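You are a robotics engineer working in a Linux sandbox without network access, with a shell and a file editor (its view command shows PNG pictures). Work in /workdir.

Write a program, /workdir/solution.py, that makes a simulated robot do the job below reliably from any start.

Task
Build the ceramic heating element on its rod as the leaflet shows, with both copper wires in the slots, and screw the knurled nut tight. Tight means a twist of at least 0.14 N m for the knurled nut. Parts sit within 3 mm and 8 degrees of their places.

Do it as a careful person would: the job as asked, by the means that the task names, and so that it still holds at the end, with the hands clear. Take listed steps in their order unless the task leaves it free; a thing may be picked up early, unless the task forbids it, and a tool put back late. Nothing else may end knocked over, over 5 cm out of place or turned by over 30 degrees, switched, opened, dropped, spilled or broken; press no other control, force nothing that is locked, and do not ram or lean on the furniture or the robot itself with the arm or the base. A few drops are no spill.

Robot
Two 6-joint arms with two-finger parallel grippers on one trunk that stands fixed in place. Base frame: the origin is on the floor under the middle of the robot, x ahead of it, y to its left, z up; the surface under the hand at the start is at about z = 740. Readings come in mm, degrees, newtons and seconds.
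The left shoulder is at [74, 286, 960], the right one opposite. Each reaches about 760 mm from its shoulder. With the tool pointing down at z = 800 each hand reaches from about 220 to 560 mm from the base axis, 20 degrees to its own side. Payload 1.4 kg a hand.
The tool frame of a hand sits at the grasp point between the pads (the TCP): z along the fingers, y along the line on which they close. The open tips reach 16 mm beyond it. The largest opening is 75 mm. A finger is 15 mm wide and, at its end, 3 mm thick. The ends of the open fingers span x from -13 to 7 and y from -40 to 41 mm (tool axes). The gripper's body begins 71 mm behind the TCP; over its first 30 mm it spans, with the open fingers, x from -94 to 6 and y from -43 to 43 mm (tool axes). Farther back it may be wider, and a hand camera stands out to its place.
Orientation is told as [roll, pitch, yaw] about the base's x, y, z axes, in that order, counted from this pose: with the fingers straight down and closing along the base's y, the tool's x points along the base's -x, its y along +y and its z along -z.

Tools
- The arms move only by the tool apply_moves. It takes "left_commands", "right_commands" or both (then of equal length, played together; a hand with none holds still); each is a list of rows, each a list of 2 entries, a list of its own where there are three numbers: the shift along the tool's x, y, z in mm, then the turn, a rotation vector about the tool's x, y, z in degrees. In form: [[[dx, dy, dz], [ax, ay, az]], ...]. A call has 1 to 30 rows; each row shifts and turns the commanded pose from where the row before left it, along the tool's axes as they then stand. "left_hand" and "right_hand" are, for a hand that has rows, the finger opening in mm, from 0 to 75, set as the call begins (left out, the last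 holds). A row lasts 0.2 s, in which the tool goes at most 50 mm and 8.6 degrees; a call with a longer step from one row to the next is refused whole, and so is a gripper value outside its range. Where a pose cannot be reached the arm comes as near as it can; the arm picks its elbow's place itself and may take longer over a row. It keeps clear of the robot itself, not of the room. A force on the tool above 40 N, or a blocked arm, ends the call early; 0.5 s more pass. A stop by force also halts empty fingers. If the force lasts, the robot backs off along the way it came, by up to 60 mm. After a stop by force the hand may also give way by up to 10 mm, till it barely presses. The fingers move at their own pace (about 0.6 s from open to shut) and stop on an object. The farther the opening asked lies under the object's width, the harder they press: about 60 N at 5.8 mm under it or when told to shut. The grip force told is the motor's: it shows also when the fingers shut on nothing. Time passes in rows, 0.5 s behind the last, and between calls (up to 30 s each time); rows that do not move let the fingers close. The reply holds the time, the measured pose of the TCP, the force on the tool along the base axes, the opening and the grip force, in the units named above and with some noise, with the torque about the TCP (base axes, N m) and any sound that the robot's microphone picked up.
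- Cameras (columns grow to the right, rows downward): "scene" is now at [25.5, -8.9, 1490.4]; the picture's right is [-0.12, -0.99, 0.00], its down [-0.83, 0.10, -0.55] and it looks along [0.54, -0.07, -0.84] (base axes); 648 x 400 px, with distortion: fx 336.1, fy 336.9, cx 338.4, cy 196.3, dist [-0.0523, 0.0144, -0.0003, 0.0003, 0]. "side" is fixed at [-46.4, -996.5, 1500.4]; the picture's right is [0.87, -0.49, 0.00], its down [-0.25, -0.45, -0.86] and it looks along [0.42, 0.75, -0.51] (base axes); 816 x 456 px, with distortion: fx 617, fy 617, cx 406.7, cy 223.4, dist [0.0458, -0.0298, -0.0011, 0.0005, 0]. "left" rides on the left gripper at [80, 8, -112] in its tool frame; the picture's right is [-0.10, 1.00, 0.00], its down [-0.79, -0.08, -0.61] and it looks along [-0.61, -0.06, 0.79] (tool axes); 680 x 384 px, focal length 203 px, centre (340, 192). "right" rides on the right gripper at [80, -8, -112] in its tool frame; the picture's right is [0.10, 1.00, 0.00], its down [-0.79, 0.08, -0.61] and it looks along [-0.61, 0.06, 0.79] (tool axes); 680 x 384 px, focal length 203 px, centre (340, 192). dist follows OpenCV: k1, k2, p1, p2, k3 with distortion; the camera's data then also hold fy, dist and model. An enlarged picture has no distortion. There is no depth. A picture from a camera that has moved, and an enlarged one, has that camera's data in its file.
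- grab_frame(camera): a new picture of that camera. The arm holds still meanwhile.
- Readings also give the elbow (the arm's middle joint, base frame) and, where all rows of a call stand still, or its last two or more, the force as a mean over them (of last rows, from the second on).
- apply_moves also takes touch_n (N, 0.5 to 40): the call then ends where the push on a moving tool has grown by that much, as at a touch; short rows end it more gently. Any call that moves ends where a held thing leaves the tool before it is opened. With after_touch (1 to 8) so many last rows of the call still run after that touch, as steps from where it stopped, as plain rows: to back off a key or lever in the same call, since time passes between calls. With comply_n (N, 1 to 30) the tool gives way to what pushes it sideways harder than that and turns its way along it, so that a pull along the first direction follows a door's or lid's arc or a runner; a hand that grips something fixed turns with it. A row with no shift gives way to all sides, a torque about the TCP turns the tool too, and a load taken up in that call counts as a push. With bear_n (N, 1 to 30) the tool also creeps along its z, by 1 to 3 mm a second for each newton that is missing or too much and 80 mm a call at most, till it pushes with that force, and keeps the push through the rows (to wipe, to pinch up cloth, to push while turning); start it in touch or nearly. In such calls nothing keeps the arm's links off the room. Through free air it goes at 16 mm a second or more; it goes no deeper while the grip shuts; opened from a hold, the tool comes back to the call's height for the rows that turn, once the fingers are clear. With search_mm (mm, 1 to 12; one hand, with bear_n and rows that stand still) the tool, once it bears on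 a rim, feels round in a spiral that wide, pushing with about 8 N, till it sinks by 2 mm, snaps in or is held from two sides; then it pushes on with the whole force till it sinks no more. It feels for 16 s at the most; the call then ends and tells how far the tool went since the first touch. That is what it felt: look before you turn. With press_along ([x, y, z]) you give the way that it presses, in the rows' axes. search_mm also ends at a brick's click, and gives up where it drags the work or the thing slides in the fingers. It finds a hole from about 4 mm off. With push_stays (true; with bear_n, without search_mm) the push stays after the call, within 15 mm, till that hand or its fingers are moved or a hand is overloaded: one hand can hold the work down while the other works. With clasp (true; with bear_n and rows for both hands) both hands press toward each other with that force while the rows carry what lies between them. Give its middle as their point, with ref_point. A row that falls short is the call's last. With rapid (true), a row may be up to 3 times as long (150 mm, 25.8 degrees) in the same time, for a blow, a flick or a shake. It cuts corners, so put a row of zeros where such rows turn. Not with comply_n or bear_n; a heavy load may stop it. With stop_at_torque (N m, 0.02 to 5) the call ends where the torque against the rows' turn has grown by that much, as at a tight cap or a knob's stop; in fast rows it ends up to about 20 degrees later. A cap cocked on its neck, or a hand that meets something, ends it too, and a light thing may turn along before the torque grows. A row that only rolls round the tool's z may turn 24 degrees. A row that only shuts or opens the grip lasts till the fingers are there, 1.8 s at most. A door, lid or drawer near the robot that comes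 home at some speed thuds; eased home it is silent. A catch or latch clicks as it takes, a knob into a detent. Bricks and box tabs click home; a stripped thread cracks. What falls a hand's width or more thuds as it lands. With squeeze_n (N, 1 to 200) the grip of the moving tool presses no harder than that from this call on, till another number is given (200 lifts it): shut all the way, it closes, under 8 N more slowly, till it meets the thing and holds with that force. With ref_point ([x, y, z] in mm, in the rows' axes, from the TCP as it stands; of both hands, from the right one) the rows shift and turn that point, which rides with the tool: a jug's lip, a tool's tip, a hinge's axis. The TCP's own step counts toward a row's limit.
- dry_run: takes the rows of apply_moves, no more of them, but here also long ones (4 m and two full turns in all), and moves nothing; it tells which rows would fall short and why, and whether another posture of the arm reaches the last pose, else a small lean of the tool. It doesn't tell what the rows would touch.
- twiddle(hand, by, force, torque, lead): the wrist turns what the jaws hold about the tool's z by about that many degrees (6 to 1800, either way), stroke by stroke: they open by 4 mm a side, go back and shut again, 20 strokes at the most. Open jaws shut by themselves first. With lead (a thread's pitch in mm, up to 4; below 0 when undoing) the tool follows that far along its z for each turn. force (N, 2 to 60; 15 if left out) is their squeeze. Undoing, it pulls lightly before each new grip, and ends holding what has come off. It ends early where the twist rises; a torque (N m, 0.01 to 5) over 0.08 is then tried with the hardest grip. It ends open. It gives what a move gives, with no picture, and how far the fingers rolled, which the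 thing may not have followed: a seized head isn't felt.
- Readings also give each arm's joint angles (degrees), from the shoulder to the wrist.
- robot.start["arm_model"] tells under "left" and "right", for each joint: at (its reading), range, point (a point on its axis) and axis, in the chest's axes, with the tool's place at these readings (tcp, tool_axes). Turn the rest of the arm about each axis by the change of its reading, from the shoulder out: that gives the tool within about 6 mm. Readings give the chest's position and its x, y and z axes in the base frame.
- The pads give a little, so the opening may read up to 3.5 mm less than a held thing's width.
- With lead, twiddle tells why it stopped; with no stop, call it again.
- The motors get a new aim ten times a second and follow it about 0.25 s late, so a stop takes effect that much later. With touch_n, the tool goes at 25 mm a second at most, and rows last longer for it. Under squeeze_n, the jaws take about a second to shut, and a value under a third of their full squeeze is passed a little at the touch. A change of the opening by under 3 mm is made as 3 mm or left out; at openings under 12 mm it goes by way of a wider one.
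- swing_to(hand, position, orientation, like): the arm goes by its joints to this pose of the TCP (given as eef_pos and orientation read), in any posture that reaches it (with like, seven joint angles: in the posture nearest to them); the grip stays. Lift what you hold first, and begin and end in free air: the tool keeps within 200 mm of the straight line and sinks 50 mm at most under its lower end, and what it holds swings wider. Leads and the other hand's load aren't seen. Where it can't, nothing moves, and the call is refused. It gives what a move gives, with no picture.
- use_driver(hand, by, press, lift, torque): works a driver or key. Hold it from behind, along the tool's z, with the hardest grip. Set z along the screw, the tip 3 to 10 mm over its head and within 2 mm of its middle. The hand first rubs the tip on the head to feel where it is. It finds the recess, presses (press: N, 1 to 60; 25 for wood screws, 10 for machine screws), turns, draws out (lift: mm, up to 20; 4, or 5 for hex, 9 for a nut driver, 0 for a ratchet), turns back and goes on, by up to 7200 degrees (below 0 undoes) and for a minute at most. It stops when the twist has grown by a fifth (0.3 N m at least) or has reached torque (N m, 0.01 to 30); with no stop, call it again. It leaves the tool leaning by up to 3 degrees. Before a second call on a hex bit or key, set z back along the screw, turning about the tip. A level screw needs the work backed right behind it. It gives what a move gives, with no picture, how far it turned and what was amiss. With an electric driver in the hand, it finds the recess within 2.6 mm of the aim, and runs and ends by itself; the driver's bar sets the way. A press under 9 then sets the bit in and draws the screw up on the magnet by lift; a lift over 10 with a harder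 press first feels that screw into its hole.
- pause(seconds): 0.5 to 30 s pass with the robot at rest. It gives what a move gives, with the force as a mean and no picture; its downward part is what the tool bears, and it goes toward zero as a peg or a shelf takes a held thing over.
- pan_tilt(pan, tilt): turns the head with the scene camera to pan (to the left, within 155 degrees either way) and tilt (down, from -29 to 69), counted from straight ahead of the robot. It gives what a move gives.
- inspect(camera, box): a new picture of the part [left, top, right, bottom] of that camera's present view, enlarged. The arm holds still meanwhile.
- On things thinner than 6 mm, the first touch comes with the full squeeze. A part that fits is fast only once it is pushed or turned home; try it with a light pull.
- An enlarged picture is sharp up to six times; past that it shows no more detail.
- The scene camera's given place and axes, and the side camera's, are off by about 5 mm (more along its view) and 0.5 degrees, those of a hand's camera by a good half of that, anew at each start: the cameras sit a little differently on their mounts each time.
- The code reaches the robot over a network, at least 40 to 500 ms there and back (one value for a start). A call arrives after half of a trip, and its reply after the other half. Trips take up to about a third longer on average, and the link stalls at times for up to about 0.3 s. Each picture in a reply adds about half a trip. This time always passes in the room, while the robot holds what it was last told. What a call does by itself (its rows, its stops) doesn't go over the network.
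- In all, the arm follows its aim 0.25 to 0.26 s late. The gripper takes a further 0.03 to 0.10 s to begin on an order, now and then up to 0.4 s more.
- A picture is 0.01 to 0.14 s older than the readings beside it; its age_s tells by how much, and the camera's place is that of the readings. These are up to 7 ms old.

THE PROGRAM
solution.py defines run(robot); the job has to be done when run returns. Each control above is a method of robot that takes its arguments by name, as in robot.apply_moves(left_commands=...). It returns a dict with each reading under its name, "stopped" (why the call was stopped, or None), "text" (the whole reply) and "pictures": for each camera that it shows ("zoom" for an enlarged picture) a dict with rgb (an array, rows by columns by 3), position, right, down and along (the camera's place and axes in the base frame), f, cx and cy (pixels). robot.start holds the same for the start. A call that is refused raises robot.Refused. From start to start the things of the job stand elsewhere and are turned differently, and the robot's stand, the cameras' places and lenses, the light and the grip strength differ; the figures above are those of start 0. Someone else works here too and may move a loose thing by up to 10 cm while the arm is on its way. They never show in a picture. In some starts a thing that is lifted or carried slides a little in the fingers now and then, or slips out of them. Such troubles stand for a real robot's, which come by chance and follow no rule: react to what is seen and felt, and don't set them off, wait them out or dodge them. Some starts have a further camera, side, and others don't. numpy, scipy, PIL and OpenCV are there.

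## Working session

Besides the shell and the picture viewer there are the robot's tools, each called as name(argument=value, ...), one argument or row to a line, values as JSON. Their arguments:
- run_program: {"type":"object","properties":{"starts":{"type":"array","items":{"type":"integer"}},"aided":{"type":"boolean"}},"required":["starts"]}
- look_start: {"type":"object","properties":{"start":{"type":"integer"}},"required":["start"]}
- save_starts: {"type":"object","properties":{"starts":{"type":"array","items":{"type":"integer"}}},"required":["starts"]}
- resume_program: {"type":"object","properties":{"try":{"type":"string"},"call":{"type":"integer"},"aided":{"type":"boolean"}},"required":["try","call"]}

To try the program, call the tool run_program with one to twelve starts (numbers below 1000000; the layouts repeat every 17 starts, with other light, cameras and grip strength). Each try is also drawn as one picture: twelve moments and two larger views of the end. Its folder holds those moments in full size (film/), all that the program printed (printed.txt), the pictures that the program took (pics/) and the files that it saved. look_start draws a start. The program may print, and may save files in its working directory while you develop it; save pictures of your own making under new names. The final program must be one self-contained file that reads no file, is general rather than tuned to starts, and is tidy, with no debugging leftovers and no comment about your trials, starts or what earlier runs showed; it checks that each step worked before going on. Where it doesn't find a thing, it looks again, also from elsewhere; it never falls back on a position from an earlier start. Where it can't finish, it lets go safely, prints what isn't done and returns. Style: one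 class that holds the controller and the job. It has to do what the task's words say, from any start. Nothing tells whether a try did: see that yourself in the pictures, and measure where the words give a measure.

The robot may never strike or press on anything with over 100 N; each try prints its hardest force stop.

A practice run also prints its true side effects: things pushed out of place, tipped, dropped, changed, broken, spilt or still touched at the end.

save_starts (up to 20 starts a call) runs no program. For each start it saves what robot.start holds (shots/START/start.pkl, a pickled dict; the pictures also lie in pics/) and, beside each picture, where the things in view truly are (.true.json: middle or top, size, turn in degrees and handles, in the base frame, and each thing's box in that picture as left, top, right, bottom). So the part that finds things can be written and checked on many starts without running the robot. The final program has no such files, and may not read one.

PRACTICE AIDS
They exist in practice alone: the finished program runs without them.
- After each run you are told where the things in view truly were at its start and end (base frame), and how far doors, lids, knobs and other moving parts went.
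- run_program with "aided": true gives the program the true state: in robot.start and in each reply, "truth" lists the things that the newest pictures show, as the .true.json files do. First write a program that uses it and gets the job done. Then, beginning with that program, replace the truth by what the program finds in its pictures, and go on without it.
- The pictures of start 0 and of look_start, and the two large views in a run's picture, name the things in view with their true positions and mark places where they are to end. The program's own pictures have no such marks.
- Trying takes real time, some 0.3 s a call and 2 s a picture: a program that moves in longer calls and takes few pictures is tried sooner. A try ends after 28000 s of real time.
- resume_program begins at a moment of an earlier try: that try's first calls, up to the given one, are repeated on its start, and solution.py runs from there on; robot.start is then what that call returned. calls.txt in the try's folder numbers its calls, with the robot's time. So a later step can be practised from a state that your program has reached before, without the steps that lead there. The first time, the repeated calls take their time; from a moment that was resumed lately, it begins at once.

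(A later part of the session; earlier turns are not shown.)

```bash
cd /workdir && sed -n 1,520p solution.py
```

```text
"""Builds a ceramic heating element: stacks its parts on the rod and screws the knurled nut tight.

The scene camera finds the parts. The hands' cameras fit the parts' known shapes to the edges in enlarged
pictures, so that grasping and threading go by what is seen, not by the arms' readings.
Lengths are in mm and angles in degrees; poses are 4 x 4 matrices in the base frame.
"""

from functools import partial
from itertools import product
from types import SimpleNamespace as Record

import cv2
import numpy as np
from scipy.spatial.transform import Rotation

UP = np.array([0.0, 0.0, 1.0])


# ---------------------------------------------------------------- poses

def turn(degrees):
    """Rotation matrix of a rotation vector in degrees."""
    return cv2.Rodrigues(np.radians(np.asarray(degrees, float)))[0]


def turn_of(matrix):
    """Rotation vector in degrees of a rotation matrix."""
    return Rotation.from_matrix(matrix[:3, :3]).as_rotvec(degrees=True)


def frame(origin=(0, 0, 0), axes=None):
    """4 x 4 pose from a place and a rotation matrix."""
    pose = np.eye(4)
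    pose[:3, 3] = origin
    if axes is not None:
        pose[:3, :3] = axes
    return pose


def spin(degrees):
    return frame(axes=turn([0, 0, degrees]))


def inverse(pose):
    return frame(-pose[:3, :3].T @ pose[:3, 3], pose[:3, :3].T)


def place(pose, points):
    return np.asarray(points, float) @ pose[:3, :3].T + pose[:3, 3]


def nudged(pose, shift=(0, 0, 0), degrees=(0, 0, 0)):
    """The pose shifted, and turned about its own origin, along the base axes."""
    return frame(pose[:3, 3] + shift, turn(degrees) @ pose[:3, :3])


def difference(pose, other):
    """Shift and turn (base axes) that lead from `other` to `pose`."""
    return np.r_[pose[:3, 3] - other[:3, 3], turn_of(pose[:3, :3] @ other[:3, :3].T)]


def length(vector):
    return np.linalg.norm(vector, axis=-1)


def unit(vector):
    return vector / np.maximum(length(vector), 1e-9)[..., None]


def angle(a, b):
    return np.degrees(np.arccos(np.clip(unit(a) @ unit(b), -1, 1)))


def swing(a, b):
    """Shortest rotation that takes direction a to direction b."""
    axis = np.cross(a, b)
    if length(axis) < 1e-9:
        axis = np.cross(a, [0.6, 0.8, 0.0])
    return turn(unit(axis) * angle(a, b))


def heading(vector):
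    return np.degrees(np.arctan2(vector[1], vector[0]))


def wrapped(degrees, period=360.0):
    return (degrees + period / 2) % period - period / 2


def tool_axes(yaw, lean):
    """Axes of a tool that points down, leaned forward along the heading `yaw`."""
    return turn([0, 0, yaw]) @ turn([0, -lean, 0]) @ np.diag([-1.0, 1.0, -1.0])


def route(corners, pace):
    """Poses along straight lines through `corners`, at most `pace` mm and 8 degrees apart."""
    poses = []
    for start, end in zip(corners, corners[1:]):
        way = difference(end, start)
        count = int(max(length(way[:3]) / pace, length(way[3:]) / 8)) + 1
        poses += [nudged(start, way[:3] * i / count, way[3:] * i / count) for i in range(1, count + 1)]
    return poses


# ---------------------------------------------------------------- arms

SPARE_REACH = 8.0


def arm_of(model, chest):
    """Kinematic data, in the base frame, of the joints that can move."""
    limits = np.array(model["range"], float)
    used = limits[:, 1] > limits[:, 0]
    axes = Rotation.from_matrix(np.array(model["tool_axes"]).T).as_matrix()
    return Record(used=used, limits=limits[used], rest=np.array(model["at"])[used],
                  points=place(chest, model["point"])[used],
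                  axes=unit(np.array(model["axis"])[used] @ chest[:3, :3].T),
                  tool=chest @ frame(model["tcp"], axes), offset=np.zeros(3), squint=np.zeros(3))


def chain(arm, joints):
    """Tool poses, joint axes and joint points for rows of joint angles."""
    joints = np.atleast_2d(joints)
    link = np.tile(np.eye(4), (len(joints), 1, 1))
    axes, points = [], []
    for axis, point, moved in zip(arm.axes, arm.points, np.radians(joints - arm.rest).T):
        axes.append(link[:, :3, :3] @ axis)
        points.append(link[:, :3, :3] @ point + link[:, :3, 3])
        step = np.tile(np.eye(4), (len(joints), 1, 1))
        step[:, :3, :3] = Rotation.from_rotvec(moved[:, None] * axis).as_matrix()
        step[:, :3, 3] = point - step[:, :3, :3] @ point
        link = link @ step
    return link @ arm.tool, np.stack(axes, 1), np.stack(points, 1)


def solve(arm, poses):
    """Joint angles for each pose, and the room that the arm has there.

    That is the least of the joints' degrees from their limits and the mm that it can stretch with some to spare.
    """
    poses = np.reshape(poses, (-1, 4, 4))
    wrist = poses[:, :3, 3] - 150 * poses[:, :3, 2] - arm.points[0]
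    joints = np.tile([0.0, 25.0, 100.0, 20.0, 90.0, 0.0], (len(poses), 1))
    joints[:, 0] = np.degrees(np.arctan2(wrist[:, 1], wrist[:, 0]))
    for _ in range(20):
        tool, axes, points = chain(arm, joints)
        twist = Rotation.from_matrix(poses[:, :3, :3] @ tool[:, :3, :3].transpose(0, 2, 1))
        error = np.hstack([poses[:, :3, 3] - tool[:, :3, 3], 200 * twist.as_rotvec()])
        if length(error).max() < 0.01:
            break
        slopes = np.dstack([np.cross(axes, tool[:, None, :3, 3] - points), 200 * axes])
        normal = slopes @ slopes.transpose(0, 2, 1) + 20 * np.eye(6)
        step = np.degrees(np.linalg.solve(normal, slopes @ error[..., None])[..., 0])
        joints += step / np.maximum(1, np.abs(step).max(1, keepdims=True) / 25)
        joints = np.clip(joints, *arm.limits.T)
    stretch = length(np.diff(arm.points[1:4], axis=0)).sum() - length(points[:, 3] - points[:, 1])
    room = np.c_[joints - arm.limits[:, 0], arm.limits[:, 1] - joints, stretch - SPARE_REACH].min(1)
    return joints, np.where(length(error) < 0.5, room, -99)


def strain(room):
    """The cost of a pose in which the arm has this much room."""
    return np.maximum(0, 25 - room) ** 2 / 90


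# ---------------------------------------------------------------- shapes

SLOT_HALF_ANGLE = np.radians(15.0)
SLOT_FLOOR = 10.3
ROD_LENGTH = 136.0
ROD_RADIUS = 2.9
WIRE_OFFSET = 13.78
WIRE_RADIUS = 1.56
WIRE_DROP = 33.8
THREAD_LENGTH = 21.8
HEAD_HEIGHT = 162.0
POST_HEIGHT = 9.0
BOARD = np.array([270.0, 130.0, 12.0])
# The table, the board, the head's holder and its base: half length, half width, and height above the board.
SLABS = np.array([(np.inf, np.inf, -BOARD[2]), (*BOARD[:2], 0), (33, 33, 12), (24.5, 24.5, HEAD_HEIGHT - ROD_LENGTH)])
TABLE_HEIGHT = 740.0


def solid(profile, rims=None, slots=False, windows=False, at=(0, 0, 0)):
    """A turned body. `profile` holds (radius, z) from top to bottom; `rims` are its sharp edges.

    A body without any only hides what lies behind it.
    """
    return Record(profile=np.array(profile, float), slots=slots, windows=windows,
                  rims=range(len(profile)) if rims is None else rims, at=np.array(at, float))


def kind_of(name, height, radius, colour, body, flips=True, waist=0.0):
    """A kind of part. One that `flips` may go on the rod with either face up; it is held at its `waist`."""
    return Record(name=name, height=height, radius=radius, tint=np.array(colour), model=[body], slots=body.slots,
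                  flips=flips, waist=waist)


SPACER = kind_of("cold spacer", 22, 18.0, (0.0, 0.02),
                 solid([(3.6, 11), (18, 11), (18, -11), (3.6, -11)], slots=True))
BOBBIN = kind_of("wound bobbin", 28, 18.0, (0.08, 0.23),
                 solid([(3.6, 14), (18, 14), (18, -14), (3.6, -14)], slots=True, windows=True))
DISC = kind_of("end disc", 12, 18.0, (0.48, 0.3),
               solid([(3.5, 5.95), (13.95, 5.95), (17.8, 1.9), (17.8, -5.95), (3.5, -5.95)]), False, -2.0)
WASHER = kind_of("thick washer", 4, 11.0, (0.0, 0.0),
                 solid([(4.3, 2), (10.7, 2), (11, 1.7), (11, -1.7), (10.7, -2), (4.3, -2)], range(4)))
NUT = kind_of("knurled nut", 14, 13.0, (0.19, 0.74),
              solid([(3.3, 6.95), (11.75, 6.95), (12.6, 6.05), (12.6, -2.75), (11.75, -3.2), (7, -3.2), (7, -6.85),
                     (3.3, -6.85)], (0, 1, 2, 3, 5, 6, 7)), False, 1.7)
COVERED_DISC = DISC.model + [solid([(0, 10.3), (12, 10.3), (12, 5.9), (0, 5.9)], ())]
ORDER = [SPACER, BOBBIN, BOBBIN, BOBBIN, DISC, WASHER, NUT]
KINDS = [SPACER, BOBBIN, DISC, WASHER, NUT]
FLIP = frame(axes=turn([180, 0, 0]))


def overturn(kind):
    """The move that turns a part upside down about its waist."""
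    return frame(2 * kind.waist * UP) @ FLIP


def extent(kind, pose):
    """How far a part in this pose reaches sideways, and up or down, from its middle."""
    cosine = min(1.0, abs(pose[2, 2]))
    sine, half = np.sqrt(1 - cosine ** 2), kind.height / 2
    return np.hypot(kind.radius, half * sine), half * cosine + kind.radius * sine


def levelled(kind, pose):
    """The pose with the part's upper face counted as its top, and made level if it nearly is."""
    if kind.flips and pose[2, 2] < 0:
        pose = pose @ FLIP
    if abs(pose[2, 2]) < np.cos(np.radians(13)):
        return pose
    return frame(pose[:3, 3], swing(pose[:3, 2], UP * np.sign(pose[2, 2])) @ pose[:3, :3])


def head_model(bare):
    """The top `bare` mm of the rod and its wires. The origin is the rod's tip, the wires lie on x."""
    levels = [0, -1.65, -min(THREAD_LENGTH, bare - 0.1), -bare]
    rod = solid([(0, 0), *zip([2.0] + [ROD_RADIUS] * 3, levels), (0, -bare)],
                (1, 3) if bare > THREAD_LENGTH + 2 else (1,))
    if bare < WIRE_DROP + 10:
        return [rod]
    wire = [(0, -WIRE_DROP), (0.7, -WIRE_DROP), (WIRE_RADIUS, -WIRE_DROP - 1.7), (WIRE_RADIUS, -bare), (0, -bare)]
    return [rod] + [solid(wire, (1,), at=(side * WIRE_OFFSET, 0, 0)) for side in (1, -1)]


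def bare_rod(stacked):
    """How much of the rod stands free above the first so many parts."""
    return ROD_LENGTH - sum(kind.height for kind in ORDER[:stacked])


def stack_model(stacked):
    """The free end of the rod, and below it the topmost wide part."""
    count = min(stacked, ORDER.index(WASHER))
    top = ORDER[count - 1]
    bodies = COVERED_DISC if count < stacked else top.model if count else []
    middle = -UP * (bare_rod(count) + top.height / 2)
    return head_model(bare_rod(stacked)) + [solid(body.profile, body.rims, body.slots, at=middle) for body in bodies]


def inside(body, points):
    local = points - body.at
    radius, z = np.hypot(local[..., 0], local[..., 1]), local[..., 2]
    wall = body.profile[1:-1][::-1]
    outer = np.interp(z, wall[:, 1] + np.arange(len(wall)) * 1e-6, wall[:, 0])
    hit = (z > wall[0, 1] + 0.05) & (z < wall[-1, 1] - 0.05)
    hit &= (radius < outer - 0.05) & (radius > body.profile[:, 0].min() + 0.05)
    if body.slots:
        beside = np.abs(local[..., 1]) > np.abs(local[..., 0]) * np.tan(SLOT_HALF_ANGLE) + 0.05
        hit &= (radius < SLOT_FLOOR - 0.05) | beside
    return hit


def polar(radius, phi, z):
    return np.array([radius * np.cos(phi), radius * np.sin(phi), z])


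def segment(start, end, count):
    """Points and tangents along a straight edge."""
    share = (np.arange(count)[:, None] + 0.5) / count
    return np.hstack([start + (end - start) * share, np.tile(unit(end - start), (count, 1))])


def arc(radius, z, first, last, count):
    """Points and tangents along a level arc."""
    phi = first + (last - first) * (np.arange(count) + 0.5) / count
    return np.c_[radius * np.cos(phi), radius * np.sin(phi), np.full(count, z), -np.sin(phi), np.cos(phi), 0 * phi]


def fixed_edges(body):
    """The sharp edges of a body."""
    found, half = [], SLOT_HALF_ANGLE
    for radius, z in body.profile[list(body.rims)]:
        if not (body.slots and radius > SLOT_FLOOR):
            found.append(arc(radius, z, 0, 2 * np.pi, max(24, int(6.3 * radius))))
            continue
        for middle in (0, np.pi):
            found.append(arc(radius, z, middle + half, middle + np.pi - half, 45))
            found.append(arc(SLOT_FLOOR, z, middle - half, middle + half, 5))
            found += [segment(polar(SLOT_FLOOR, phi, z), polar(radius, phi, z), 7)
                      for phi in (middle - half, middle + half)]
    radius, top, bottom = body.profile[:, 0].max(), body.profile[0, 1], body.profile[-1, 1]
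    if body.slots:
        found += [segment(polar(radius, phi, top), polar(radius, phi, bottom), int(top - bottom))
                  for phi in (-half, half, np.pi - half, np.pi + half)]
    if body.windows:
        for middle in np.radians([45, 90, 135, 225, 270, 315]):
            found += [segment(polar(radius, phi, 11.8), polar(radius, phi, -11.8), 10)
                      for phi in (middle - 0.12, middle + 0.12)]
            found += [arc(radius, z, middle - 0.08, middle + 0.08, 2) for z in (11.8, -11.8)]
    return np.vstack(found)


def fingertips(gap):
    """The outline of the open fingers' ends as their own camera sees it, in the tool's frame."""
    body = solid([(0, 0)] * 4)
    corners = np.array([(-4, 0, 15.4), (5, -0.15, 14.6), (5, 2.7, 16), (5, 6, -2)]) + [0, gap / 2, 0]
    body.sharp = np.vstack([segment(start * [1, side, 1], end * [1, side, 1], 12)
                            for side in (1, -1) for start, end in zip(corners, corners[1:])])
    return [body]


def edges(body, eye):
    """Sharp edges and silhouettes of a body as seen from `eye`: rows of point and tangent."""
    if not hasattr(body, "sharp"):
        body.sharp = fixed_edges(body)
    found, eye = [body.sharp], eye - body.at
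    for (r1, z1), (r2, z2) in zip(body.profile[1:-2], body.profile[2:-1]):
        if z1 - z2 < 1.2:
            continue
        cosine = (r1 + (r2 - r1) * (eye[2] - z1) / (z2 - z1)) / length(eye[:2])
        for side in (1, -1) if abs(cosine) < 0.98 else ():
            phi = np.arctan2(eye[1], eye[0]) + side * np.arccos(cosine)
            if not (body.slots and abs(np.sin(phi)) < np.sin(SLOT_HALF_ANGLE)):
                found.append(segment(polar(r1, phi, z1), polar(r2, phi, z2), int(np.clip(z1 - z2, 8, 70))))
    return np.vstack(found) + np.r_[body.at, 0, 0, 0]


# ---------------------------------------------------------------- fitting shapes to pictures

RAY_STEPS = np.array([0.3, 0.7, 1.3, 2, 3, 4.5, 6, 8, 10, 13, 16, 20, 24, 28, 33, 39, 46])
FAINT_EDGE = 0.04
SEEN = 0.42
SURE = 0.66


def view_of(picture):
    left, _, right = np.linalg.svd(np.array([picture["right"], picture["down"], picture["along"]], float))
    rgb = picture["rgb"].astype(np.float32)
    return Record(eye=np.array(picture["position"], float), axes=left @ right, f=picture["f"],
                  centre=np.array([picture["cx"], picture["cy"]]) - 0.5, size=np.array(rgb.shape[1::-1]),
                  rgb=cv2.GaussianBlur(rgb, (0, 0), 0.8), fields={}, screens=[])


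def project(view, points):
    local = (points - view.eye) @ view.axes.T
    return view.centre + view.f * local[..., :2] / local[..., 2:]


def ray(view, pixels):
    plane = (np.asarray(pixels, float) - view.centre) / view.f
    return unit(plane @ view.axes[:2] + view.axes[2])


def outline(view, model, pose):
    """The model's edge points that the view shows: their places, pixels and picture normals."""
    eye = place(inverse(pose), view.eye)
    found = np.vstack([edges(body, eye) for body in model if len(body.rims)])
    sight = found[:, None, :3] + unit(eye - found[:, :3])[:, None] * RAY_STEPS[:, None]
    hidden = np.any([inside(body, sight).any(1) for body in model], 0)
    for test, where in view.screens:
        hidden |= test(place(inverse(where) @ pose, sight)).any(1)
    points = place(pose, found[:, :3])
    pixels = project(view, points)
    along = unit(project(view, points + 0.05 * found[:, 3:] @ pose[:3, :3].T) - pixels)
    shown = ~hidden & np.all((pixels > 3) & (pixels < view.size - 4), 1)
    return points[shown], pixels[shown], along[shown, ::-1] * [-1, 1]


def nearest_edges(view, pixels, normals, reach):
    """Distance along each normal to the likeliest edge within `reach` pixels, and its weight."""
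    steps = np.arange(-reach - 1, reach + 1.01, 0.5)
    colours = 0
    for aside in (-2, 0, 2):
        spots = pixels[:, None] + steps[:, None] * normals[:, None] + aside * normals[:, None, ::-1] * [1, -1]
        colours = colours + cv2.remap(view.rgb, spots.astype(np.float32), None, cv2.INTER_LINEAR,
                                      borderMode=cv2.BORDER_REPLICATE) / 3
    slope = length(colours[:, 2:] - colours[:, :-2]) / (colours.mean((1, 2))[:, None] + 10)
    steps, middle = steps[2:-2], slope[:, 1:-1]
    merit = (middle >= slope[:, :-2]) & (middle > slope[:, 2:])
    merit = merit * np.sqrt(middle) * np.exp(-(steps / reach) ** 2)
    best, row = merit.argmax(1), np.arange(len(pixels))
    before, peak, after = slope[row, best], slope[row, best + 1], slope[row, best + 2]
    distance = steps[best] + 0.25 * (before - after) / np.minimum(before - 2 * peak + after, -1e-9)
    found = merit.max(1) > 0
    return np.where(found, distance, 0), found * peak ** 2 / (peak ** 2 + FAINT_EDGE ** 2)


def refine(view, model, pose, doubt, reaches=(8, 5, 3, 2, 2, 2)):
    """Fit the pose to the edges in the view.

    `doubt` tells how far it may be off: in mm, in degrees and, where that differs, in mm of depth.
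    """
    spring, expected = np.diag(10 / np.repeat(doubt[:2], 3) ** 2), pose
    sight = unit(pose[:3, 3] - view.eye)
    spring[:3, :3] += np.outer(sight, sight) * (10 / doubt[2 % len(doubt)] ** 2 - spring[0, 0])
    for reach in reaches:
        points, pixels, normals = outline(view, model, pose)
        if len(points) < 20:
            return Record(pose=pose, score=0.0)
        local = (points - view.eye) @ view.axes.T
        depth = local[:, 2:]
        pull = np.hstack([normals, -(normals * local[:, :2]).sum(1, keepdims=True) / depth])
        pull = pull * view.f / depth @ view.axes
        slopes = np.hstack([pull, np.radians(np.cross(points - pose[:3, 3], pull))])
        distance, weight = nearest_edges(view, pixels, normals, reach)
        step, back = np.zeros(6), spring @ difference(expected, pose)
        for slack in reach * np.array([0.8, 0.8, 0.5, 0.5, 0.5, 0.5]):
            trust = weight / (1 + ((distance - slopes @ step) / slack) ** 2) ** 2
            step = np.linalg.solve(slopes.T * trust @ slopes + spring, slopes.T @ (trust * distance) + back)
        pose = nudged(pose, step[:3], step[3:])
    return Record(pose=pose, score=float(np.mean(weight * np.exp(-(distance - slopes @ step) ** 2))))


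def edge_field(view, shrink):
    """Strength and doubled direction of the picture's edges, at a reduced size."""
    if shrink not in view.fields:
        level = np.log(view.rgb + 10)
        gx, gy = cv2.Sobel(level, -1, 1, 0) / 8, cv2.Sobel(level, -1, 0, 1) / 8
        xx, yy, xy = (gx * gx).sum(2), (gy * gy).sum(2), (gx * gy).sum(2)
        field = np.dstack([xx - yy, 2 * xy]) / (xx + yy + FAINT_EDGE ** 2)[..., None]
        view.fields[shrink] = cv2.GaussianBlur(field, (0, 0), 0.8 * shrink)[::shrink, ::shrink]
    return view.fields[shrink]


def doubled(normals):
    """Directions at twice the angle, so that opposite ones become the same."""
    return np.c_[normals[:, 0] ** 2 - normals[:, 1] ** 2, 2 * normals[:, 0] * normals[:, 1]]


def sweep(view, model, pose, reach, shrink=2):
    """Slide the model's outline up to `reach` mm across the picture, to where it lies on edges."""
    _, pixels, normals = outline(view, model, pose)
    if len(pixels) < 20:
        return Record(pose=pose, score=0.0)
    margin = int(reach * view.f / length(pose[:3, 3] - view.eye) / shrink) + 1
    cells = np.round(pixels / shrink).astype(int)
    low, high = cells.min(0), cells.max(0) + 1
    field = np.pad(edge_field(view, shrink), ((margin, margin), (margin, margin), (0, 0)))
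    pattern = np.zeros((*(high - low)[::-1], field.shape[2]), np.float32)
    layers = np.c_[doubled(normals), np.ones(len(cells))][:, :field.shape[2]]
    np.add.at(pattern, tuple((cells - low).T[::-1]), layers / len(cells))
    window = field[low[1]:high[1] + 2 * margin, low[0]:high[0] + 2 * margin]
    _, score, _, at = cv2.minMaxLoc(cv2.matchTemplate(window, pattern, cv2.TM_CCORR))
    aim = ray(view, project(view, pose[:3, 3]) + (np.array(at) - margin) * shrink)
    about_eye = frame(view.eye, swing(pose[:3, 3] - view.eye, aim)) @ frame(-view.eye)
    return Record(pose=about_eye @ pose, score=score)


def score_of(fit):
    return fit.score


def locate(view, model, guesses, reach, doubt, tries=3, merit=score_of):
    """Best fit of the model within `reach` mm of any of the guessed poses."""
    swept = []
    for guess in guesses:
        sight = guess[:3, 3] - view.eye
        count = min(5, int(min(reach, 2 * doubt[2 % len(doubt)]) / length(sight) / 0.04 + 0.5))
        swept += [sweep(view, model, nudged(guess, sight * 0.04 * k), reach) for k in range(-count, count + 1)]
    swept.sort(key=lambda fit: -fit.score)
    return max((refine(view, model, fit.pose, doubt) for fit in swept[:tries]), key=merit)


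def agreement(view, kind, fit):
    """How well the picture's edges run along all of a part's outline, from 0 to 1.

    Each direction counts alike, and inner edges as much as outer ones: a straight line or a plain ring will not do.
    """
    points, pixels, normals = outline(view, kind.model, fit.pose)
    field = edge_field(view, 1)[tuple(np.round(pixels).astype(int).T[::-1])][:, :2]
    inner = length(place(inverse(fit.pose), points)[:, :2]) < 0.85 * kind.radius
    groups = np.maximum(0, np.vstack([doubled(normals).T, -doubled(normals).T])) ** 2
    groups = np.vstack([groups * inner, groups * ~inner])
    sizes = groups.sum(1) + 0.1
    matches = groups @ (field * doubled(normals)).sum(1) / sizes
    return np.average(np.sqrt(np.maximum(0, matches)), weights=0.08 + sizes / (sizes + 3)) ** 2


def outdo(view, kind, fit, doubt):
    """The best of a fit and its look-alikes: the part with its slots elsewhere, or upside down."""
    rivals = [refine(view, kind.model, fit.pose @ spin(degrees), doubt, (4, 3, 2, 2))
              for degrees in range(15, 180 * kind.slots, 15)]
    if not kind.flips:
        rivals.append(locate(view, kind.model, [fit.pose @ overturn(kind)], 5, doubt))
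    return max([fit, *rivals], key=lambda rival: rival.score + (1 if kind.slots else 3) * agreement(view, kind, rival))


def keep_turn(kind, pose, earlier):
    """A round part's turn about its axis cannot be seen: it keeps the one it had."""
    if kind.slots:
        return pose
    return frame(pose[:3, 3], swing(earlier[:3, 2], pose[:3, 2]) @ earlier[:3, :3])


# ---------------------------------------------------------------- searching the table

WOOD = np.array([0.19, 0.3])
GLARE = 235
MAP_CELL = 2.0
MAP = np.mgrid[220:820:MAP_CELL, -560:560:MAP_CELL, 0:1][..., 0].transpose(1, 2, 0)


def tint(rgb):
    """A colour without its brightness: the log ratios of red to green and of green to blue."""
    level = np.log(rgb + 6.0)
    return level[..., :2] - level[..., 1:]
```

```bash
cd /workdir && sed -n 520,1030p solution.py
```

```text
def shows(view, point, margin):
    """Whether the view shows the point with `margin` mm to spare all round."""
    depth, pixel = (point - view.eye) @ view.axes[2], project(view, point)
    return depth > 0 and min(*pixel, *(view.size - pixel)) > margin * view.f / depth


def colours_at(view, points):
    pixels = project(view, points).astype(np.float32)
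    return cv2.remap(view.rgb, pixels, None, cv2.INTER_LINEAR, borderMode=cv2.BORDER_REPLICATE)


def off_tint(kind, rgb):
    """How far colours are from a part's, from 0 to 1. What is overexposed may be paler than the part."""
    palest = kind.tint * np.where(rgb.max(-1, keepdims=True) > GLARE, 0.6, 1)
    return np.interp(length(tint(rgb) - np.clip(tint(rgb), palest, kind.tint)), [0.12, 0.3], [0, 1])


def cut_out(view, kind):
    """The view with a third layer in its edge fields, which keeps a swept outline on the part's colour."""
    astray = cv2.erode(cv2.blur(off_tint(kind, view.rgb).astype(np.float32), (3, 3)), np.ones((7, 7)))
    fields = {shrink: np.dstack([edge_field(view, shrink), -astray[::shrink, ::shrink]]) for shrink in (1, 2)}
    return Record(**{**vars(view), "fields": fields})


def stain(view, kind, pose):
    """The share of a part in this pose that the view shows in another colour than the part's."""
    rings = np.array([arc(radius - 1.8, z - 1.2 * np.sign(z), 0, 2 * np.pi, 100)[:, :3]
                      for radius, z in kind.model[0].profile if radius > 10])
    return off_tint(kind, cv2.blur(colours_at(view, place(pose, rings)), (5, 1))).mean()


def has_tint(view, kind, spot, reach):
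    """Whether a patch of the part's colour lies within `reach` mm of `spot`."""
    steps = np.linspace(-reach, reach, 25)
    patch = spot + steps[:, None, None] * view.axes[0] + steps[:, None] * view.axes[1]
    return np.sum(off_tint(kind, colours_at(view, patch)) < 0.06) > 20


def find_board(view):
    """Best fit of the board's top, with x along its length and y away from the robot.

    In light and in shade, the wood is redder than the table all along its edge.
    """
    places = MAP + UP * (TABLE_HEIGHT + BOARD[2])
    redness = tint(colours_at(view, places))[..., 0]
    cells = MAP_CELL * np.mgrid[-160:161, -160:161].transpose(1, 2, 0)

    def fit_at(yaw):
        axes = turn([0, 0, yaw])
        depth = (BOARD[:2] - np.abs(cells @ axes[:2, :2])).min(-1)
        band = depth * np.exp(-(depth / 9) ** 2)
        band /= np.where(band > 0, band[band > 0].sum(), -band[band < 0].sum())
        _, contrast, _, at = cv2.minMaxLoc(cv2.filter2D(redness, -1, band))
        return Record(pose=frame(places[at[::-1]], axes), score=contrast)

    rough = max(map(fit_at, range(-180, 0, 3)), key=score_of)
    return max(map(fit_at, heading(rough.pose[:3, 0]) + np.linspace(-2, 2, 9)), key=score_of)


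def balanced(view, head):
    """The view without the colour cast that it shows on the board."""
    wood = place(head, [(x, y, -HEAD_HEIGHT) for x in range(-260, 261, 10) for y in range(-120, 121, 10)])
    wood = [spot for spot in wood if shows(view, spot, 0)]
    if len(wood) > 30:
        red, yellow = np.median(tint(colours_at(view, np.array([wood]))), (0, 1)) - WOOD
        view.rgb *= np.exp([-red, 0, yellow])
    return view


def peaks(view, places, strength, least):
    """The places in view where `strength` has a peak, the strongest first."""
    found = (strength > least) & (strength == cv2.dilate(strength, np.ones((17, 17))))
    return [spot for spot in places[found][np.argsort(-strength[found])] if shows(view, spot, 0)]


def changed_spots(view, earlier):
    """Places that an earlier view showed otherwise."""
    places = MAP + UP * (TABLE_HEIGHT + 20)
    change = np.log(colours_at(view, places) + 15) - np.log(colours_at(earlier, places) + 15)
    change = length(cv2.GaussianBlur(change, (0, 0), 1) - cv2.GaussianBlur(change, (0, 0), 15))
    return peaks(view, places, cv2.GaussianBlur(change, (0, 0), 3), 0.07)


def round_spots(view):
    """Places where edges close round something of a part's size."""
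    places = MAP + UP * (TABLE_HEIGHT + 25)
    gx, gy = np.gradient(np.log(colours_at(view, places) + 10), axis=(0, 1))
    field = ((gx + 1j * gy) ** 2).sum(2) / ((gx * gx + gy * gy).sum(2) + FAINT_EDGE ** 2)
    x, y = MAP_CELL * np.mgrid[-16:17, -16:17]
    phi, roundness = np.arctan2(y, x), 0
    for radius in (11, 13, 16, 19, 22):
        sectors = []
        for middle in np.radians(np.arange(0, 360, 60)):
            weight = np.exp(-((np.hypot(x, y) - radius) / 2.5) ** 2) * np.maximum(0, np.cos(phi - middle)) ** 2
            sectors.append(cv2.filter2D(field.real, -1, weight * np.cos(2 * phi) / weight.sum())
                           + cv2.filter2D(field.imag, -1, weight * np.sin(2 * phi) / weight.sum()))
        roundness = np.maximum(roundness, np.sort(sectors, 0)[:4].mean(0))
    return peaks(view, places, roundness, 0.12)


def stances(kind, tilts):
    """Turns that put a part's axis at these angles from where it was."""
    return [frame(axes=turn([0, 0, bearing]) @ turn([0, tilt, 0]) @ turn([0, 0, spin - bearing]))
            for tilt in tilts for bearing in range(0, 360 if tilt % 180 else 1, 30)
            for spin in range(0, 180 if kind.slots else 1, 36 if tilt else 20)]


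def likeness(view, kind, fit):
    """How well edges and colour bear out a fit: about 0.7 for the part itself, under 0.5 for other things."""
    knurl = 0.12 * (kind is NUT)  # it frays the nut's outline
    edge_on = kind is WASHER and abs(unit(fit.pose[:3, 3] - view.eye) @ fit.pose[:3, 2]) < 0.2  # like any two lines
    return (fit.score + 3 * agreement(view, kind, fit)) / 4 + knurl - 0.2 * edge_on - 0.5 * stain(view, kind, fit.pose)


def best_stance(view, kind, pose, tilts, reach):
    """Best fit of a part within `reach` mm of the pose, and tilted from it by one of `tilts`."""
    guesses, merit = [pose @ stance for stance in stances(kind, tilts)], partial(likeness, view, kind)
    fit = locate(view, kind.model, guesses, reach, (10, 15, 3), 8 if kind.slots else 30, merit)
    fit = outdo(view, kind, fit, (10, 8, 3))
    return Record(kind=kind, pose=fit.pose, score=merit(fit))


def recognise(view, kind, spot, reach):
    """Best fit of a part within `reach` mm of `spot`, however it may lie."""
    view = cut_out(view, kind)
    standing = best_stance(view, kind, frame(spot), (0,), reach)
    if standing.score > SURE:
        return standing
    tilts = (25, 45, 67, 90) if kind.flips else (25, 45, 67, 90, 115, 145, 180)
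    lying = best_stance(view, kind, frame(spot), tilts, reach)
    if lying.score > 0.2:
        lying = max(lying, best_stance(view, kind, lying.pose, (0, 18), 6), key=score_of)
    return standing if standing.score > lying.score - 0.04 else lying


# ---------------------------------------------------------------- the robot and the job

HANDS = ("left", "right")
SIDE = {"left": 1, "right": -1}
TREMBLE = np.array([0.9, 2.0, -1.8, 1.8, 1.3, 1.0])
SHOULDER_PLAY = 1.1
SAG_LIMIT = np.array([8.0, 8.0, 14.0, 2.5, 2.5, 2.5])

# Balls that fill one finger and the gripper's body: x, y (of a finger: beyond its pad), z, radius.
FINGER = np.array([(6, 1.5, 15, 1.4), (-4, 1.5, 15, 1.4), (4, 3, 3, 3), (-14, 3, 3, 3), (2, 6, -12, 5),
                   (-26, 6, -12, 5), (-1, 10, -30, 9), (-40, 10, -30, 9), (-5, 14, -55, 13), (-80, 14, -55, 13)])
BODY = np.array([(x, y, -86, 17) for x in (-80, -44, -8) for y in (-29, 0, 29)]
                + [(-44, 0, -125, 34), (-44, 0, -175, 36), (-44, 0, -225, 45),
                   (10, 0, -122, 6), (35, 0, -122, 6), (60, 0, -122, 6), (85, 0, -119, 20)])
GRIP_POINTS = [(3, 0, 10), (4, 0, 12), (4, 0, 14.5)]
NUT_HOLD = frame(NUT.waist * UP, tool_axes(0, 46)) @ frame(-np.array(GRIP_POINTS[0]))
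NUT_STROKE = 96.0
TIGHT_TWIST = 0.28  # N m: twice what the task asks for, as the reading includes some friction
REGRASP_COST = 7.0
ATTEMPTS = 9


def other(hand):
    return HANDS[hand == "left"]


def above(tool, height):
    """The tool drawn upward in the plane of its fingers."""
    return nudged(tool, height * unit(UP - tool[2, 1] * tool[:3, 1]))


def rows_for(poses):
    """The steps from each pose to the next, as the robot takes them."""
    steps = [inverse(start) @ end for start, end in zip(poses, poses[1:])]
    return [[step[:3, 3].tolist(), turn_of(step).tolist()] for step in steps]


class Job:
    """Drives the robot and builds the heating element."""

    def __init__(self, robot):
        self.robot = robot
        self.setbacks = (RuntimeError, ValueError, IndexError, cv2.error, robot.Refused)
        self.readings = start = robot.start
        chest = frame(start["chest position"], np.array(start["chest axes"]).T)
        self.arms = {hand: arm_of(start["arm_model"][hand], chest) for hand in HANDS}
        self.aim = {hand: self.tool(hand) for hand in HANDS}
        self.sag = {hand: np.zeros(6) for hand in HANDS}
        self.lenses = {name: view_of(start["pictures"][name]) for name in ("scene", *HANDS)}
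        self.mounts = {hand: inverse(self.tool(hand)) @ frame(self.lenses[hand].eye, self.lenses[hand].axes.T)
                       for hand in HANDS}
        self.head = None
        self.first_overview = None
        self.loose = []
        self.posts = []
        self.not_found = []
        self.failed_grasps = []
        self.load = None
        self.stacked = 0
        self.tight = False

    # ------------------------------------------------------------ readings and motion

    def call(self, control, **arguments):
        reply = getattr(self.robot, control)(**arguments)
        if "left_eef_pos" in reply:
            self.readings = reply
        return reply

    def tool(self, hand):
        """The tool's pose as it is read, brought into line with the scene camera."""
        axes = Rotation.from_euler("xyz", self.readings[hand + "_orientation"], degrees=True).as_matrix()
        return frame(self.readings[hand + "_eef_pos"] + self.arms[hand].offset, axes @ tool_axes(0, 0))

    def shift_arm(self, hand, shift):
        """Correct all that is known of an arm's place. Nothing moves."""
        arm = self.arms[hand]
        arm.offset, arm.points = arm.offset + shift, arm.points + shift
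        arm.tool, self.aim[hand] = nudged(arm.tool, shift), nudged(self.aim[hand], shift)

    def gap(self, hand):
        return self.readings[hand + "_finger_gap"]

    def outward(self, hand, point):
        """Heading from the hand's shoulder to a point."""
        return heading(point - self.arms[hand].points[0])

    def follow(self, hand, poses, opening=None, **options):
        """Lead the commanded pose through `poses`, one a row. Gives the reason if the arm was stopped."""
        if opening is not None:
            options[hand + "_hand"] = float(opening)
        for first in range(0, len(poses), 30):
            leg = [self.aim[hand], *poses[first:first + 30]]
            reply = self.call("apply_moves", **{hand + "_commands": rows_for(leg)}, **options)
            stopped = reply["stopped"] or "out of reach" in reply["text"] and f"the {hand} hand fell short"
            self.aim[hand] = self.tool(hand) if stopped else leg[-1]
            if stopped:
                return stopped
        return None

    def lead(self, hand, poses, **options):
        """Like `follow`, where a stop is a setback."""
        stopped = self.follow(hand, poses, **options)
        if stopped:
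            raise RuntimeError(stopped)

    def move(self, hand, *poses, pace=35.0, **options):
        """Go along straight lines through `poses`, at `pace` mm a row."""
        self.lead(hand, route([self.aim[hand], *poses], pace), **options)

    def can_reach(self, hand, *poses):
        rows = rows_for([self.aim[hand], *poses])
        return "short" not in self.call("dry_run", **{hand + "_commands": rows})["text"]

    def ease(self, hand, pose, rows=14):
        """Go a short way while the joints tremble less and less, which undoes their friction."""
        arm = self.arms[hand]
        (start, end), room = solve(arm, [self.aim[hand], pose])
        if room.min() < 1 - SPARE_REACH:
            raise RuntimeError(f"the {hand} arm is at the end of its reach")
        count = np.arange(rows + 1)[:, None]
        middle = end + (start - end) * np.maximum(0, 1 - (count + 1) / 3)
        self.lead(hand, chain(arm, middle + TREMBLE * (1 - count / rows) * (-1) ** count)[0])

    def approach(self, hand, pose, gain=0.7):
        """One eased step that brings the read pose to `pose`, allowing for the arm's sag."""
        sag = self.sag[hand]
        target = nudged(pose, -sag[:3], -sag[3:])
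        way = difference(target, self.aim[hand])
        if length(way[:3]) > 20 or length(way[3:]) > 5:
            self.move(hand, target, pace=12)
        self.ease(hand, target)
        error = difference(self.tool(hand), pose)
        sag[:] = np.clip(sag + gain * error, -SAG_LIMIT, SAG_LIMIT)
        return error

    def settle(self, hand, pose, level, height):
        """Bring the read pose to within about `level` mm sideways and `height` mm in height of `pose`."""
        for attempt in range(7):
            error = self.approach(hand, pose, 0.6)
            slack = 1 + 0.15 * attempt
            if length(error[:2]) < level * slack and abs(error[2]) < height * slack:
                return True
        return False

    def dip(self, hand, depth, play=SHOULDER_PLAY):
        """Lower the tool by the shoulder alone: the other joints' friction then keeps it from swerving."""
        arm = self.arms[hand]
        joints = np.tile(solve(arm, self.aim[hand])[0], (6, 1))
        radius = length((self.aim[hand][:3, 3] - chain(arm, joints[0])[2][0, 1])[:2])
        joints[:, 1] += np.linspace(0.7 * play, play + np.degrees(depth / radius), len(joints))
        self.lead(hand, chain(arm, joints)[0])

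    def fingers(self, hand, opening, **options):
        self.lead(hand, [self.aim[hand]], opening=opening, **options)

    def look(self, camera, middle, span):
        """An enlarged picture that shows `span` mm from top to bottom round the point `middle`."""
        lens = self.lenses[camera]
        if camera in HANDS:
            pose = self.tool(camera) @ self.mounts[camera]
            lens.eye, lens.axes = pose[:3, 3], pose[:3, :3].T
        depth = (middle - lens.eye) @ lens.axes[2]
        stretch = length(middle - lens.eye) / depth
        half = lens.size / 2 * np.clip(span * stretch * lens.f / depth / lens.size[1], 1 / 6, 1)
        centre = np.clip(project(lens, middle), half, lens.size - half)
        reply = self.call("inspect", camera=camera, box=np.r_[centre - half, centre + half].tolist())
        view = view_of(reply["pictures"]["zoom"])
        if camera in HANDS:
            view.eye += self.arms[camera].offset - self.tool(camera)[:3, :3] @ self.arms[camera].squint
            view.tool = frame(view.eye, view.axes.T) @ inverse(self.mounts[camera])
        return view

    # ------------------------------------------------------------ keeping clear of things

    def columns(self, ignore):
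        """What stands on the table, as upright cylinders: the middle of each one's top, and its radius."""
        tip = self.head[:3, 3]
        found = [(tip, 4), (tip - UP * min(WIRE_DROP, bare_rod(self.stacked)), 18)]
        found += [(post, 12) for post in self.posts]
        for part in self.loose:
            if part is not ignore:
                wide, high = extent(part.kind, part.pose)
                found.append((part.pose[:3, 3] + high * UP, wide))
        return found

    def distances(self, points, ignore=None):
        """Rough distance of each point from the table and from what stands on it."""
        local = place(inverse(self.head), points)
        height = local[..., 2] + HEAD_HEIGHT
        found = [np.maximum((np.abs(local[..., :2]) - slab[:2]).max(-1), height - slab[2]) for slab in SLABS]
        for top, radius in self.columns(ignore):
            found.append(np.maximum(length(points[..., :2] - top[:2]) - radius, points[..., 2] - top[2]))
        return np.min(found, 0)

    def elbow_room(self, points, aside=80):
        """How far each point stays within the space over the board; beyond it stand the leaflet and other things."""
        x, y, z = np.moveaxis(place(inverse(self.head), points) + [0, 0, HEAD_HEIGHT], -1, 0)
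        return np.minimum(BOARD[0] + np.minimum(aside + 0.7 * z, 280) - np.abs(x), BOARD[1] + 50 + 0.5 * z - y)

    def clearance(self, poses, opening, ignore=None):
        """For each tool pose the room round the fingers' ends, round the rest of the gripper, and to the sides."""
        poses = np.reshape(poses, (-1, 4, 4))
        fingers = [(FINGER + [0, opening / 2, 0, 0]) * [1, side, 1, 1] for side in (1, -1)]
        balls = np.vstack([*fingers, BODY])
        points = balls[:, :3] @ poses[:, :3, :3].transpose(0, 2, 1) + poses[:, None, :3, 3]
        room, around = self.distances(points, ignore) - balls[:, 3], self.elbow_room(points, 50) - balls[:, 3]
        return room[:, balls[:, 2] > 0].min(1), room[:, balls[:, 2] <= 0].min(1), around.min(1)

    def rest_pose(self, hand):
        """A pose beside the robot that leaves the table in the scene camera's sight."""
        return frame(self.arms[hand].points[0] + [170, 70 * SIDE[hand], 80], tool_axes(15 * SIDE[hand], 15))

    def easy_pose(self, hand, yaw, height):
        """A pose in the middle of the arm's reach."""
        return frame(self.arms[hand].points[0] * [1, 1, 0] + polar(340, np.radians(yaw), height), tool_axes(yaw, 35))

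    def raised(self, hand, pose, height):
        """The pose lifted to `height`, and drawn toward an easy one as far as the arm's reach demands."""
        lifted = nudged(pose, max(0.0, height - pose[2, 3]) * UP)
        options = [lifted, *route([lifted, self.easy_pose(hand, self.outward(hand, pose[:3, 3]), lifted[2, 3])], 10)]
        return options[np.argmax(solve(self.arms[hand], options)[1] > 5)]

    def travel(self, hand, goal, opening=None):
        """Go from one free pose to another, over what lies between them."""
        start, arm, tip = self.aim[hand], self.arms[hand], self.head[2, 3]
        ways = [[self.raised(hand, start, height), self.raised(hand, goal, height)] for height in (tip - 70, tip + 65)]
        ways.append([ways[1][0], self.easy_pose(hand, self.outward(hand, self.head[:3, 3]) / 2, tip + 70), ways[1][1]])
        for way in ways:
            poses = route(way, 15)
            if solve(arm, poses)[1].min() > 0 and np.min(self.clearance(poses, 75)[:2]) > 35:
                break
        self.move(hand, *way, goal, opening=opening)

    def park(self, hand):
        if length(difference(self.aim[hand], self.rest_pose(hand))[:3]) > 1:
            if self.head is None:
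                self.move(hand, self.rest_pose(hand))
            else:
                self.travel(hand, self.rest_pose(hand), 75)

    # ------------------------------------------------------------ finding the kit

    def face_table(self):
        """Take both hands out of the scene camera's way."""
        for hand in HANDS:
            self.park(hand)

    def find_head(self):
        """The head stands in the middle of the kit's board, with its wires along the board."""
        self.face_table()
        for pan, tilt in ((0, 55), (0, 45), (20, 55), (-20, 55)):
            self.call("pan_tilt", pan=pan, tilt=tilt)
            self.lenses["scene"] = view_of(self.call("grab_frame", camera="scene")["pictures"]["scene"])
            board = find_board(self.look("scene", MAP.mean((0, 1)) + UP * TABLE_HEIGHT, 800))
            if board.score > 0.13:
                self.head = nudged(board.pose, UP * HEAD_HEIGHT)
                return
        raise RuntimeError("the kit's board is not in sight")

    def calibrate(self, hand):
        """Let the hand's camera look at its own fingertips, to learn how far it sits off its given place."""
        shifts = []
        for opening in (64, 52, 40, 58, 46):
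            self.fingers(hand, opening)
            view = self.look(hand, place(self.tool(hand), GRIP_POINTS[0]), 58)
            guesses = [view.tool, nudged(view.tool, 3 * view.axes[2])]
            fit = locate(view, fingertips(self.gap(hand)), guesses, 15, (20, 1, 30), 6)
            if fit.score > 0.5:
                shift = place(inverse(view.tool), fit.pose[:3, 3])
                if any(length(shift - earlier) < 1.5 for earlier in shifts):
                    self.arms[hand].squint += shift
                    self.mounts[hand] = nudged(self.mounts[hand], -shift)
                    return
                shifts.append(shift)

    def align(self, hand):
        """Let the hand's camera look at the bare rod, to learn how far the arm's readings are off."""
        self.park(other(hand))
        for aside in (15, 30, 0):
            yaw = heading(self.head[:3, 1]) - aside * SIDE[hand]
            self.travel(hand, frame(self.head[:3, 3] + polar(-80, np.radians(yaw), 30), tool_axes(yaw, 35)))
            self.calibrate(hand)
            self.fingers(hand, 75)
            fit = self.sight_rod(hand, self.head, 45)
            if fit.score > SEEN:
                self.shift_arm(hand, self.head[:3, 3] - fit.pose[:3, 3])
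                return

    def survey(self, wanted):
        """Find the loose parts. While the wanted kind does not show, look from other places too."""
        self.face_table()
        self.loose = []
        middle = self.head[:3, 3] - UP * HEAD_HEIGHT
        overview = self.look("scene", middle, 800)
        leads = self.search("scene", overview, changed_spots(overview, self.first_overview or overview))
        if self.first_overview is None:
            self.first_overview = overview
            self.mark_posts()
        for (back, aside), hand in product(((130, 190), (60, 110)), HANDS):
            if self.known(wanted):
                return
            self.park(other(hand))
            spot = self.head[:3, 3] + [-back, aside * SIDE[hand], 70]
            self.travel(hand, frame(spot, tool_axes(heading(middle - spot) / 2, 10)), 75)
            leads += self.search(hand, self.look(hand, middle, 2000), [])
        if not self.known(wanted):
            self.loose += sorted((part for part in leads if part.kind is wanted), key=score_of)[-1:]

    def known(self, kind):
        return [part for part in self.loose if part.kind is kind]

    def missing(self, kind):
        """How many parts of this kind are neither on the rod nor known on the table."""
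        return sum(due is kind for due in ORDER[self.stacked:]) - len(self.known(kind))

    def is_taken(self, spot, margin):
        """Whether the head or a known part stands at this spot."""
        things = [(self.head, 22), *((part.pose, part.kind.radius) for part in self.loose)]
        return any(length(pose[:2, 3] - spot[:2]) < radius + margin for pose, radius in things)

    def search(self, camera, overview, changed):
        """Look closely at the changed spots, then at the round ones, until no part is missing.

        Gives the leads: fits that are too poor to count while there may be better ones.
        """
        views, doubtful = [], []
        margin = 6 if camera == "scene" else 25
        stack = place(self.head, np.outer(np.linspace(bare_rod(self.stacked), HEAD_HEIGHT, 20), -UP))
        changed = [spot for spot in changed if self.elbow_room(spot) > -40]
        for spot in changed + [spot for spot in round_spots(overview) if self.elbow_room(spot) > -10 - margin]:
            kinds = [kind for kind in KINDS if self.missing(kind) > 0]
            hidden = length(np.cross(stack - overview.eye, unit(spot - overview.eye))).min() < 16 + margin
            if hidden or not kinds or self.is_taken(spot, margin):
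                continue
            if not any(shows(view, spot, 42) for view in views):
                views.append(balanced(self.look(camera, spot, 180), self.head))
            view = next((view for view in views if shows(view, spot, 42)), views[-1])
            fits = [recognise(view, kind, spot, 24) for kind in kinds if has_tint(view, kind, spot, 20)]
            if not fits:
                continue
            part = max(fits, key=score_of)
            part.pose, part.camera = self.at_rest(part.kind, part.pose, view.eye), camera
            middle = part.pose[:3, 3]
            if self.is_taken(middle, margin) or self.elbow_room(middle) < -15:
                continue
            part.score -= 0.15 * sum(earlier.camera == camera and length(earlier.pose[:3, 3] - middle) < 30
                                     for earlier in self.not_found)
            (self.loose if part.score > SURE else doubtful).append(part)
            part.score += 0.15 * any(length(np.cross(new - view.eye, unit(middle - view.eye))) < 10 for new in changed)
        for part in sorted(doubtful, key=score_of, reverse=True):
            if part.score > 0.48 and self.missing(part.kind) > 0 and not self.is_taken(part.pose[:3, 3], margin):
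                self.loose.append(part)
        return [part for part in doubtful if part.score > 0.3 and not self.is_taken(part.pose[:3, 3], margin)]

    def at_rest(self, kind, pose, eye):
        """The pose moved along the line of sight until the part rests on the board, a post or the table."""
        pose = levelled(kind, pose)
        sight, high = pose[:3, 3] - eye, extent(kind, pose)[1]
        on_table, on_board, on_post = (nudged(pose, sight * (TABLE_HEIGHT + ground + high - pose[2, 3]) / sight[2])
                                       for ground in (0, BOARD[2], BOARD[2] + POST_HEIGHT))
        beyond = (np.abs(place(inverse(self.head), on_board[:3, 3])[:2]) - BOARD[:2]).max()
        if beyond > (-15 if 0.2 < abs(pose[2, 2]) < 0.99 else 3):
            return on_table
        return on_post if any(length(post[:2] - on_post[:2, 3]) < 8 for post in self.posts) else on_board

    def mark_posts(self):
        """The disc and the washer wait on low posts."""
        for part in self.loose:
            if part.kind is DISC or part.kind is WASHER:
                sight = part.pose[:3, 3] - self.lenses["scene"].eye
                part.pose = nudged(part.pose, sight * POST_HEIGHT / sight[2])
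                self.posts.append(part.pose[:3, 3])

    def is_on_rod(self, kind):
```

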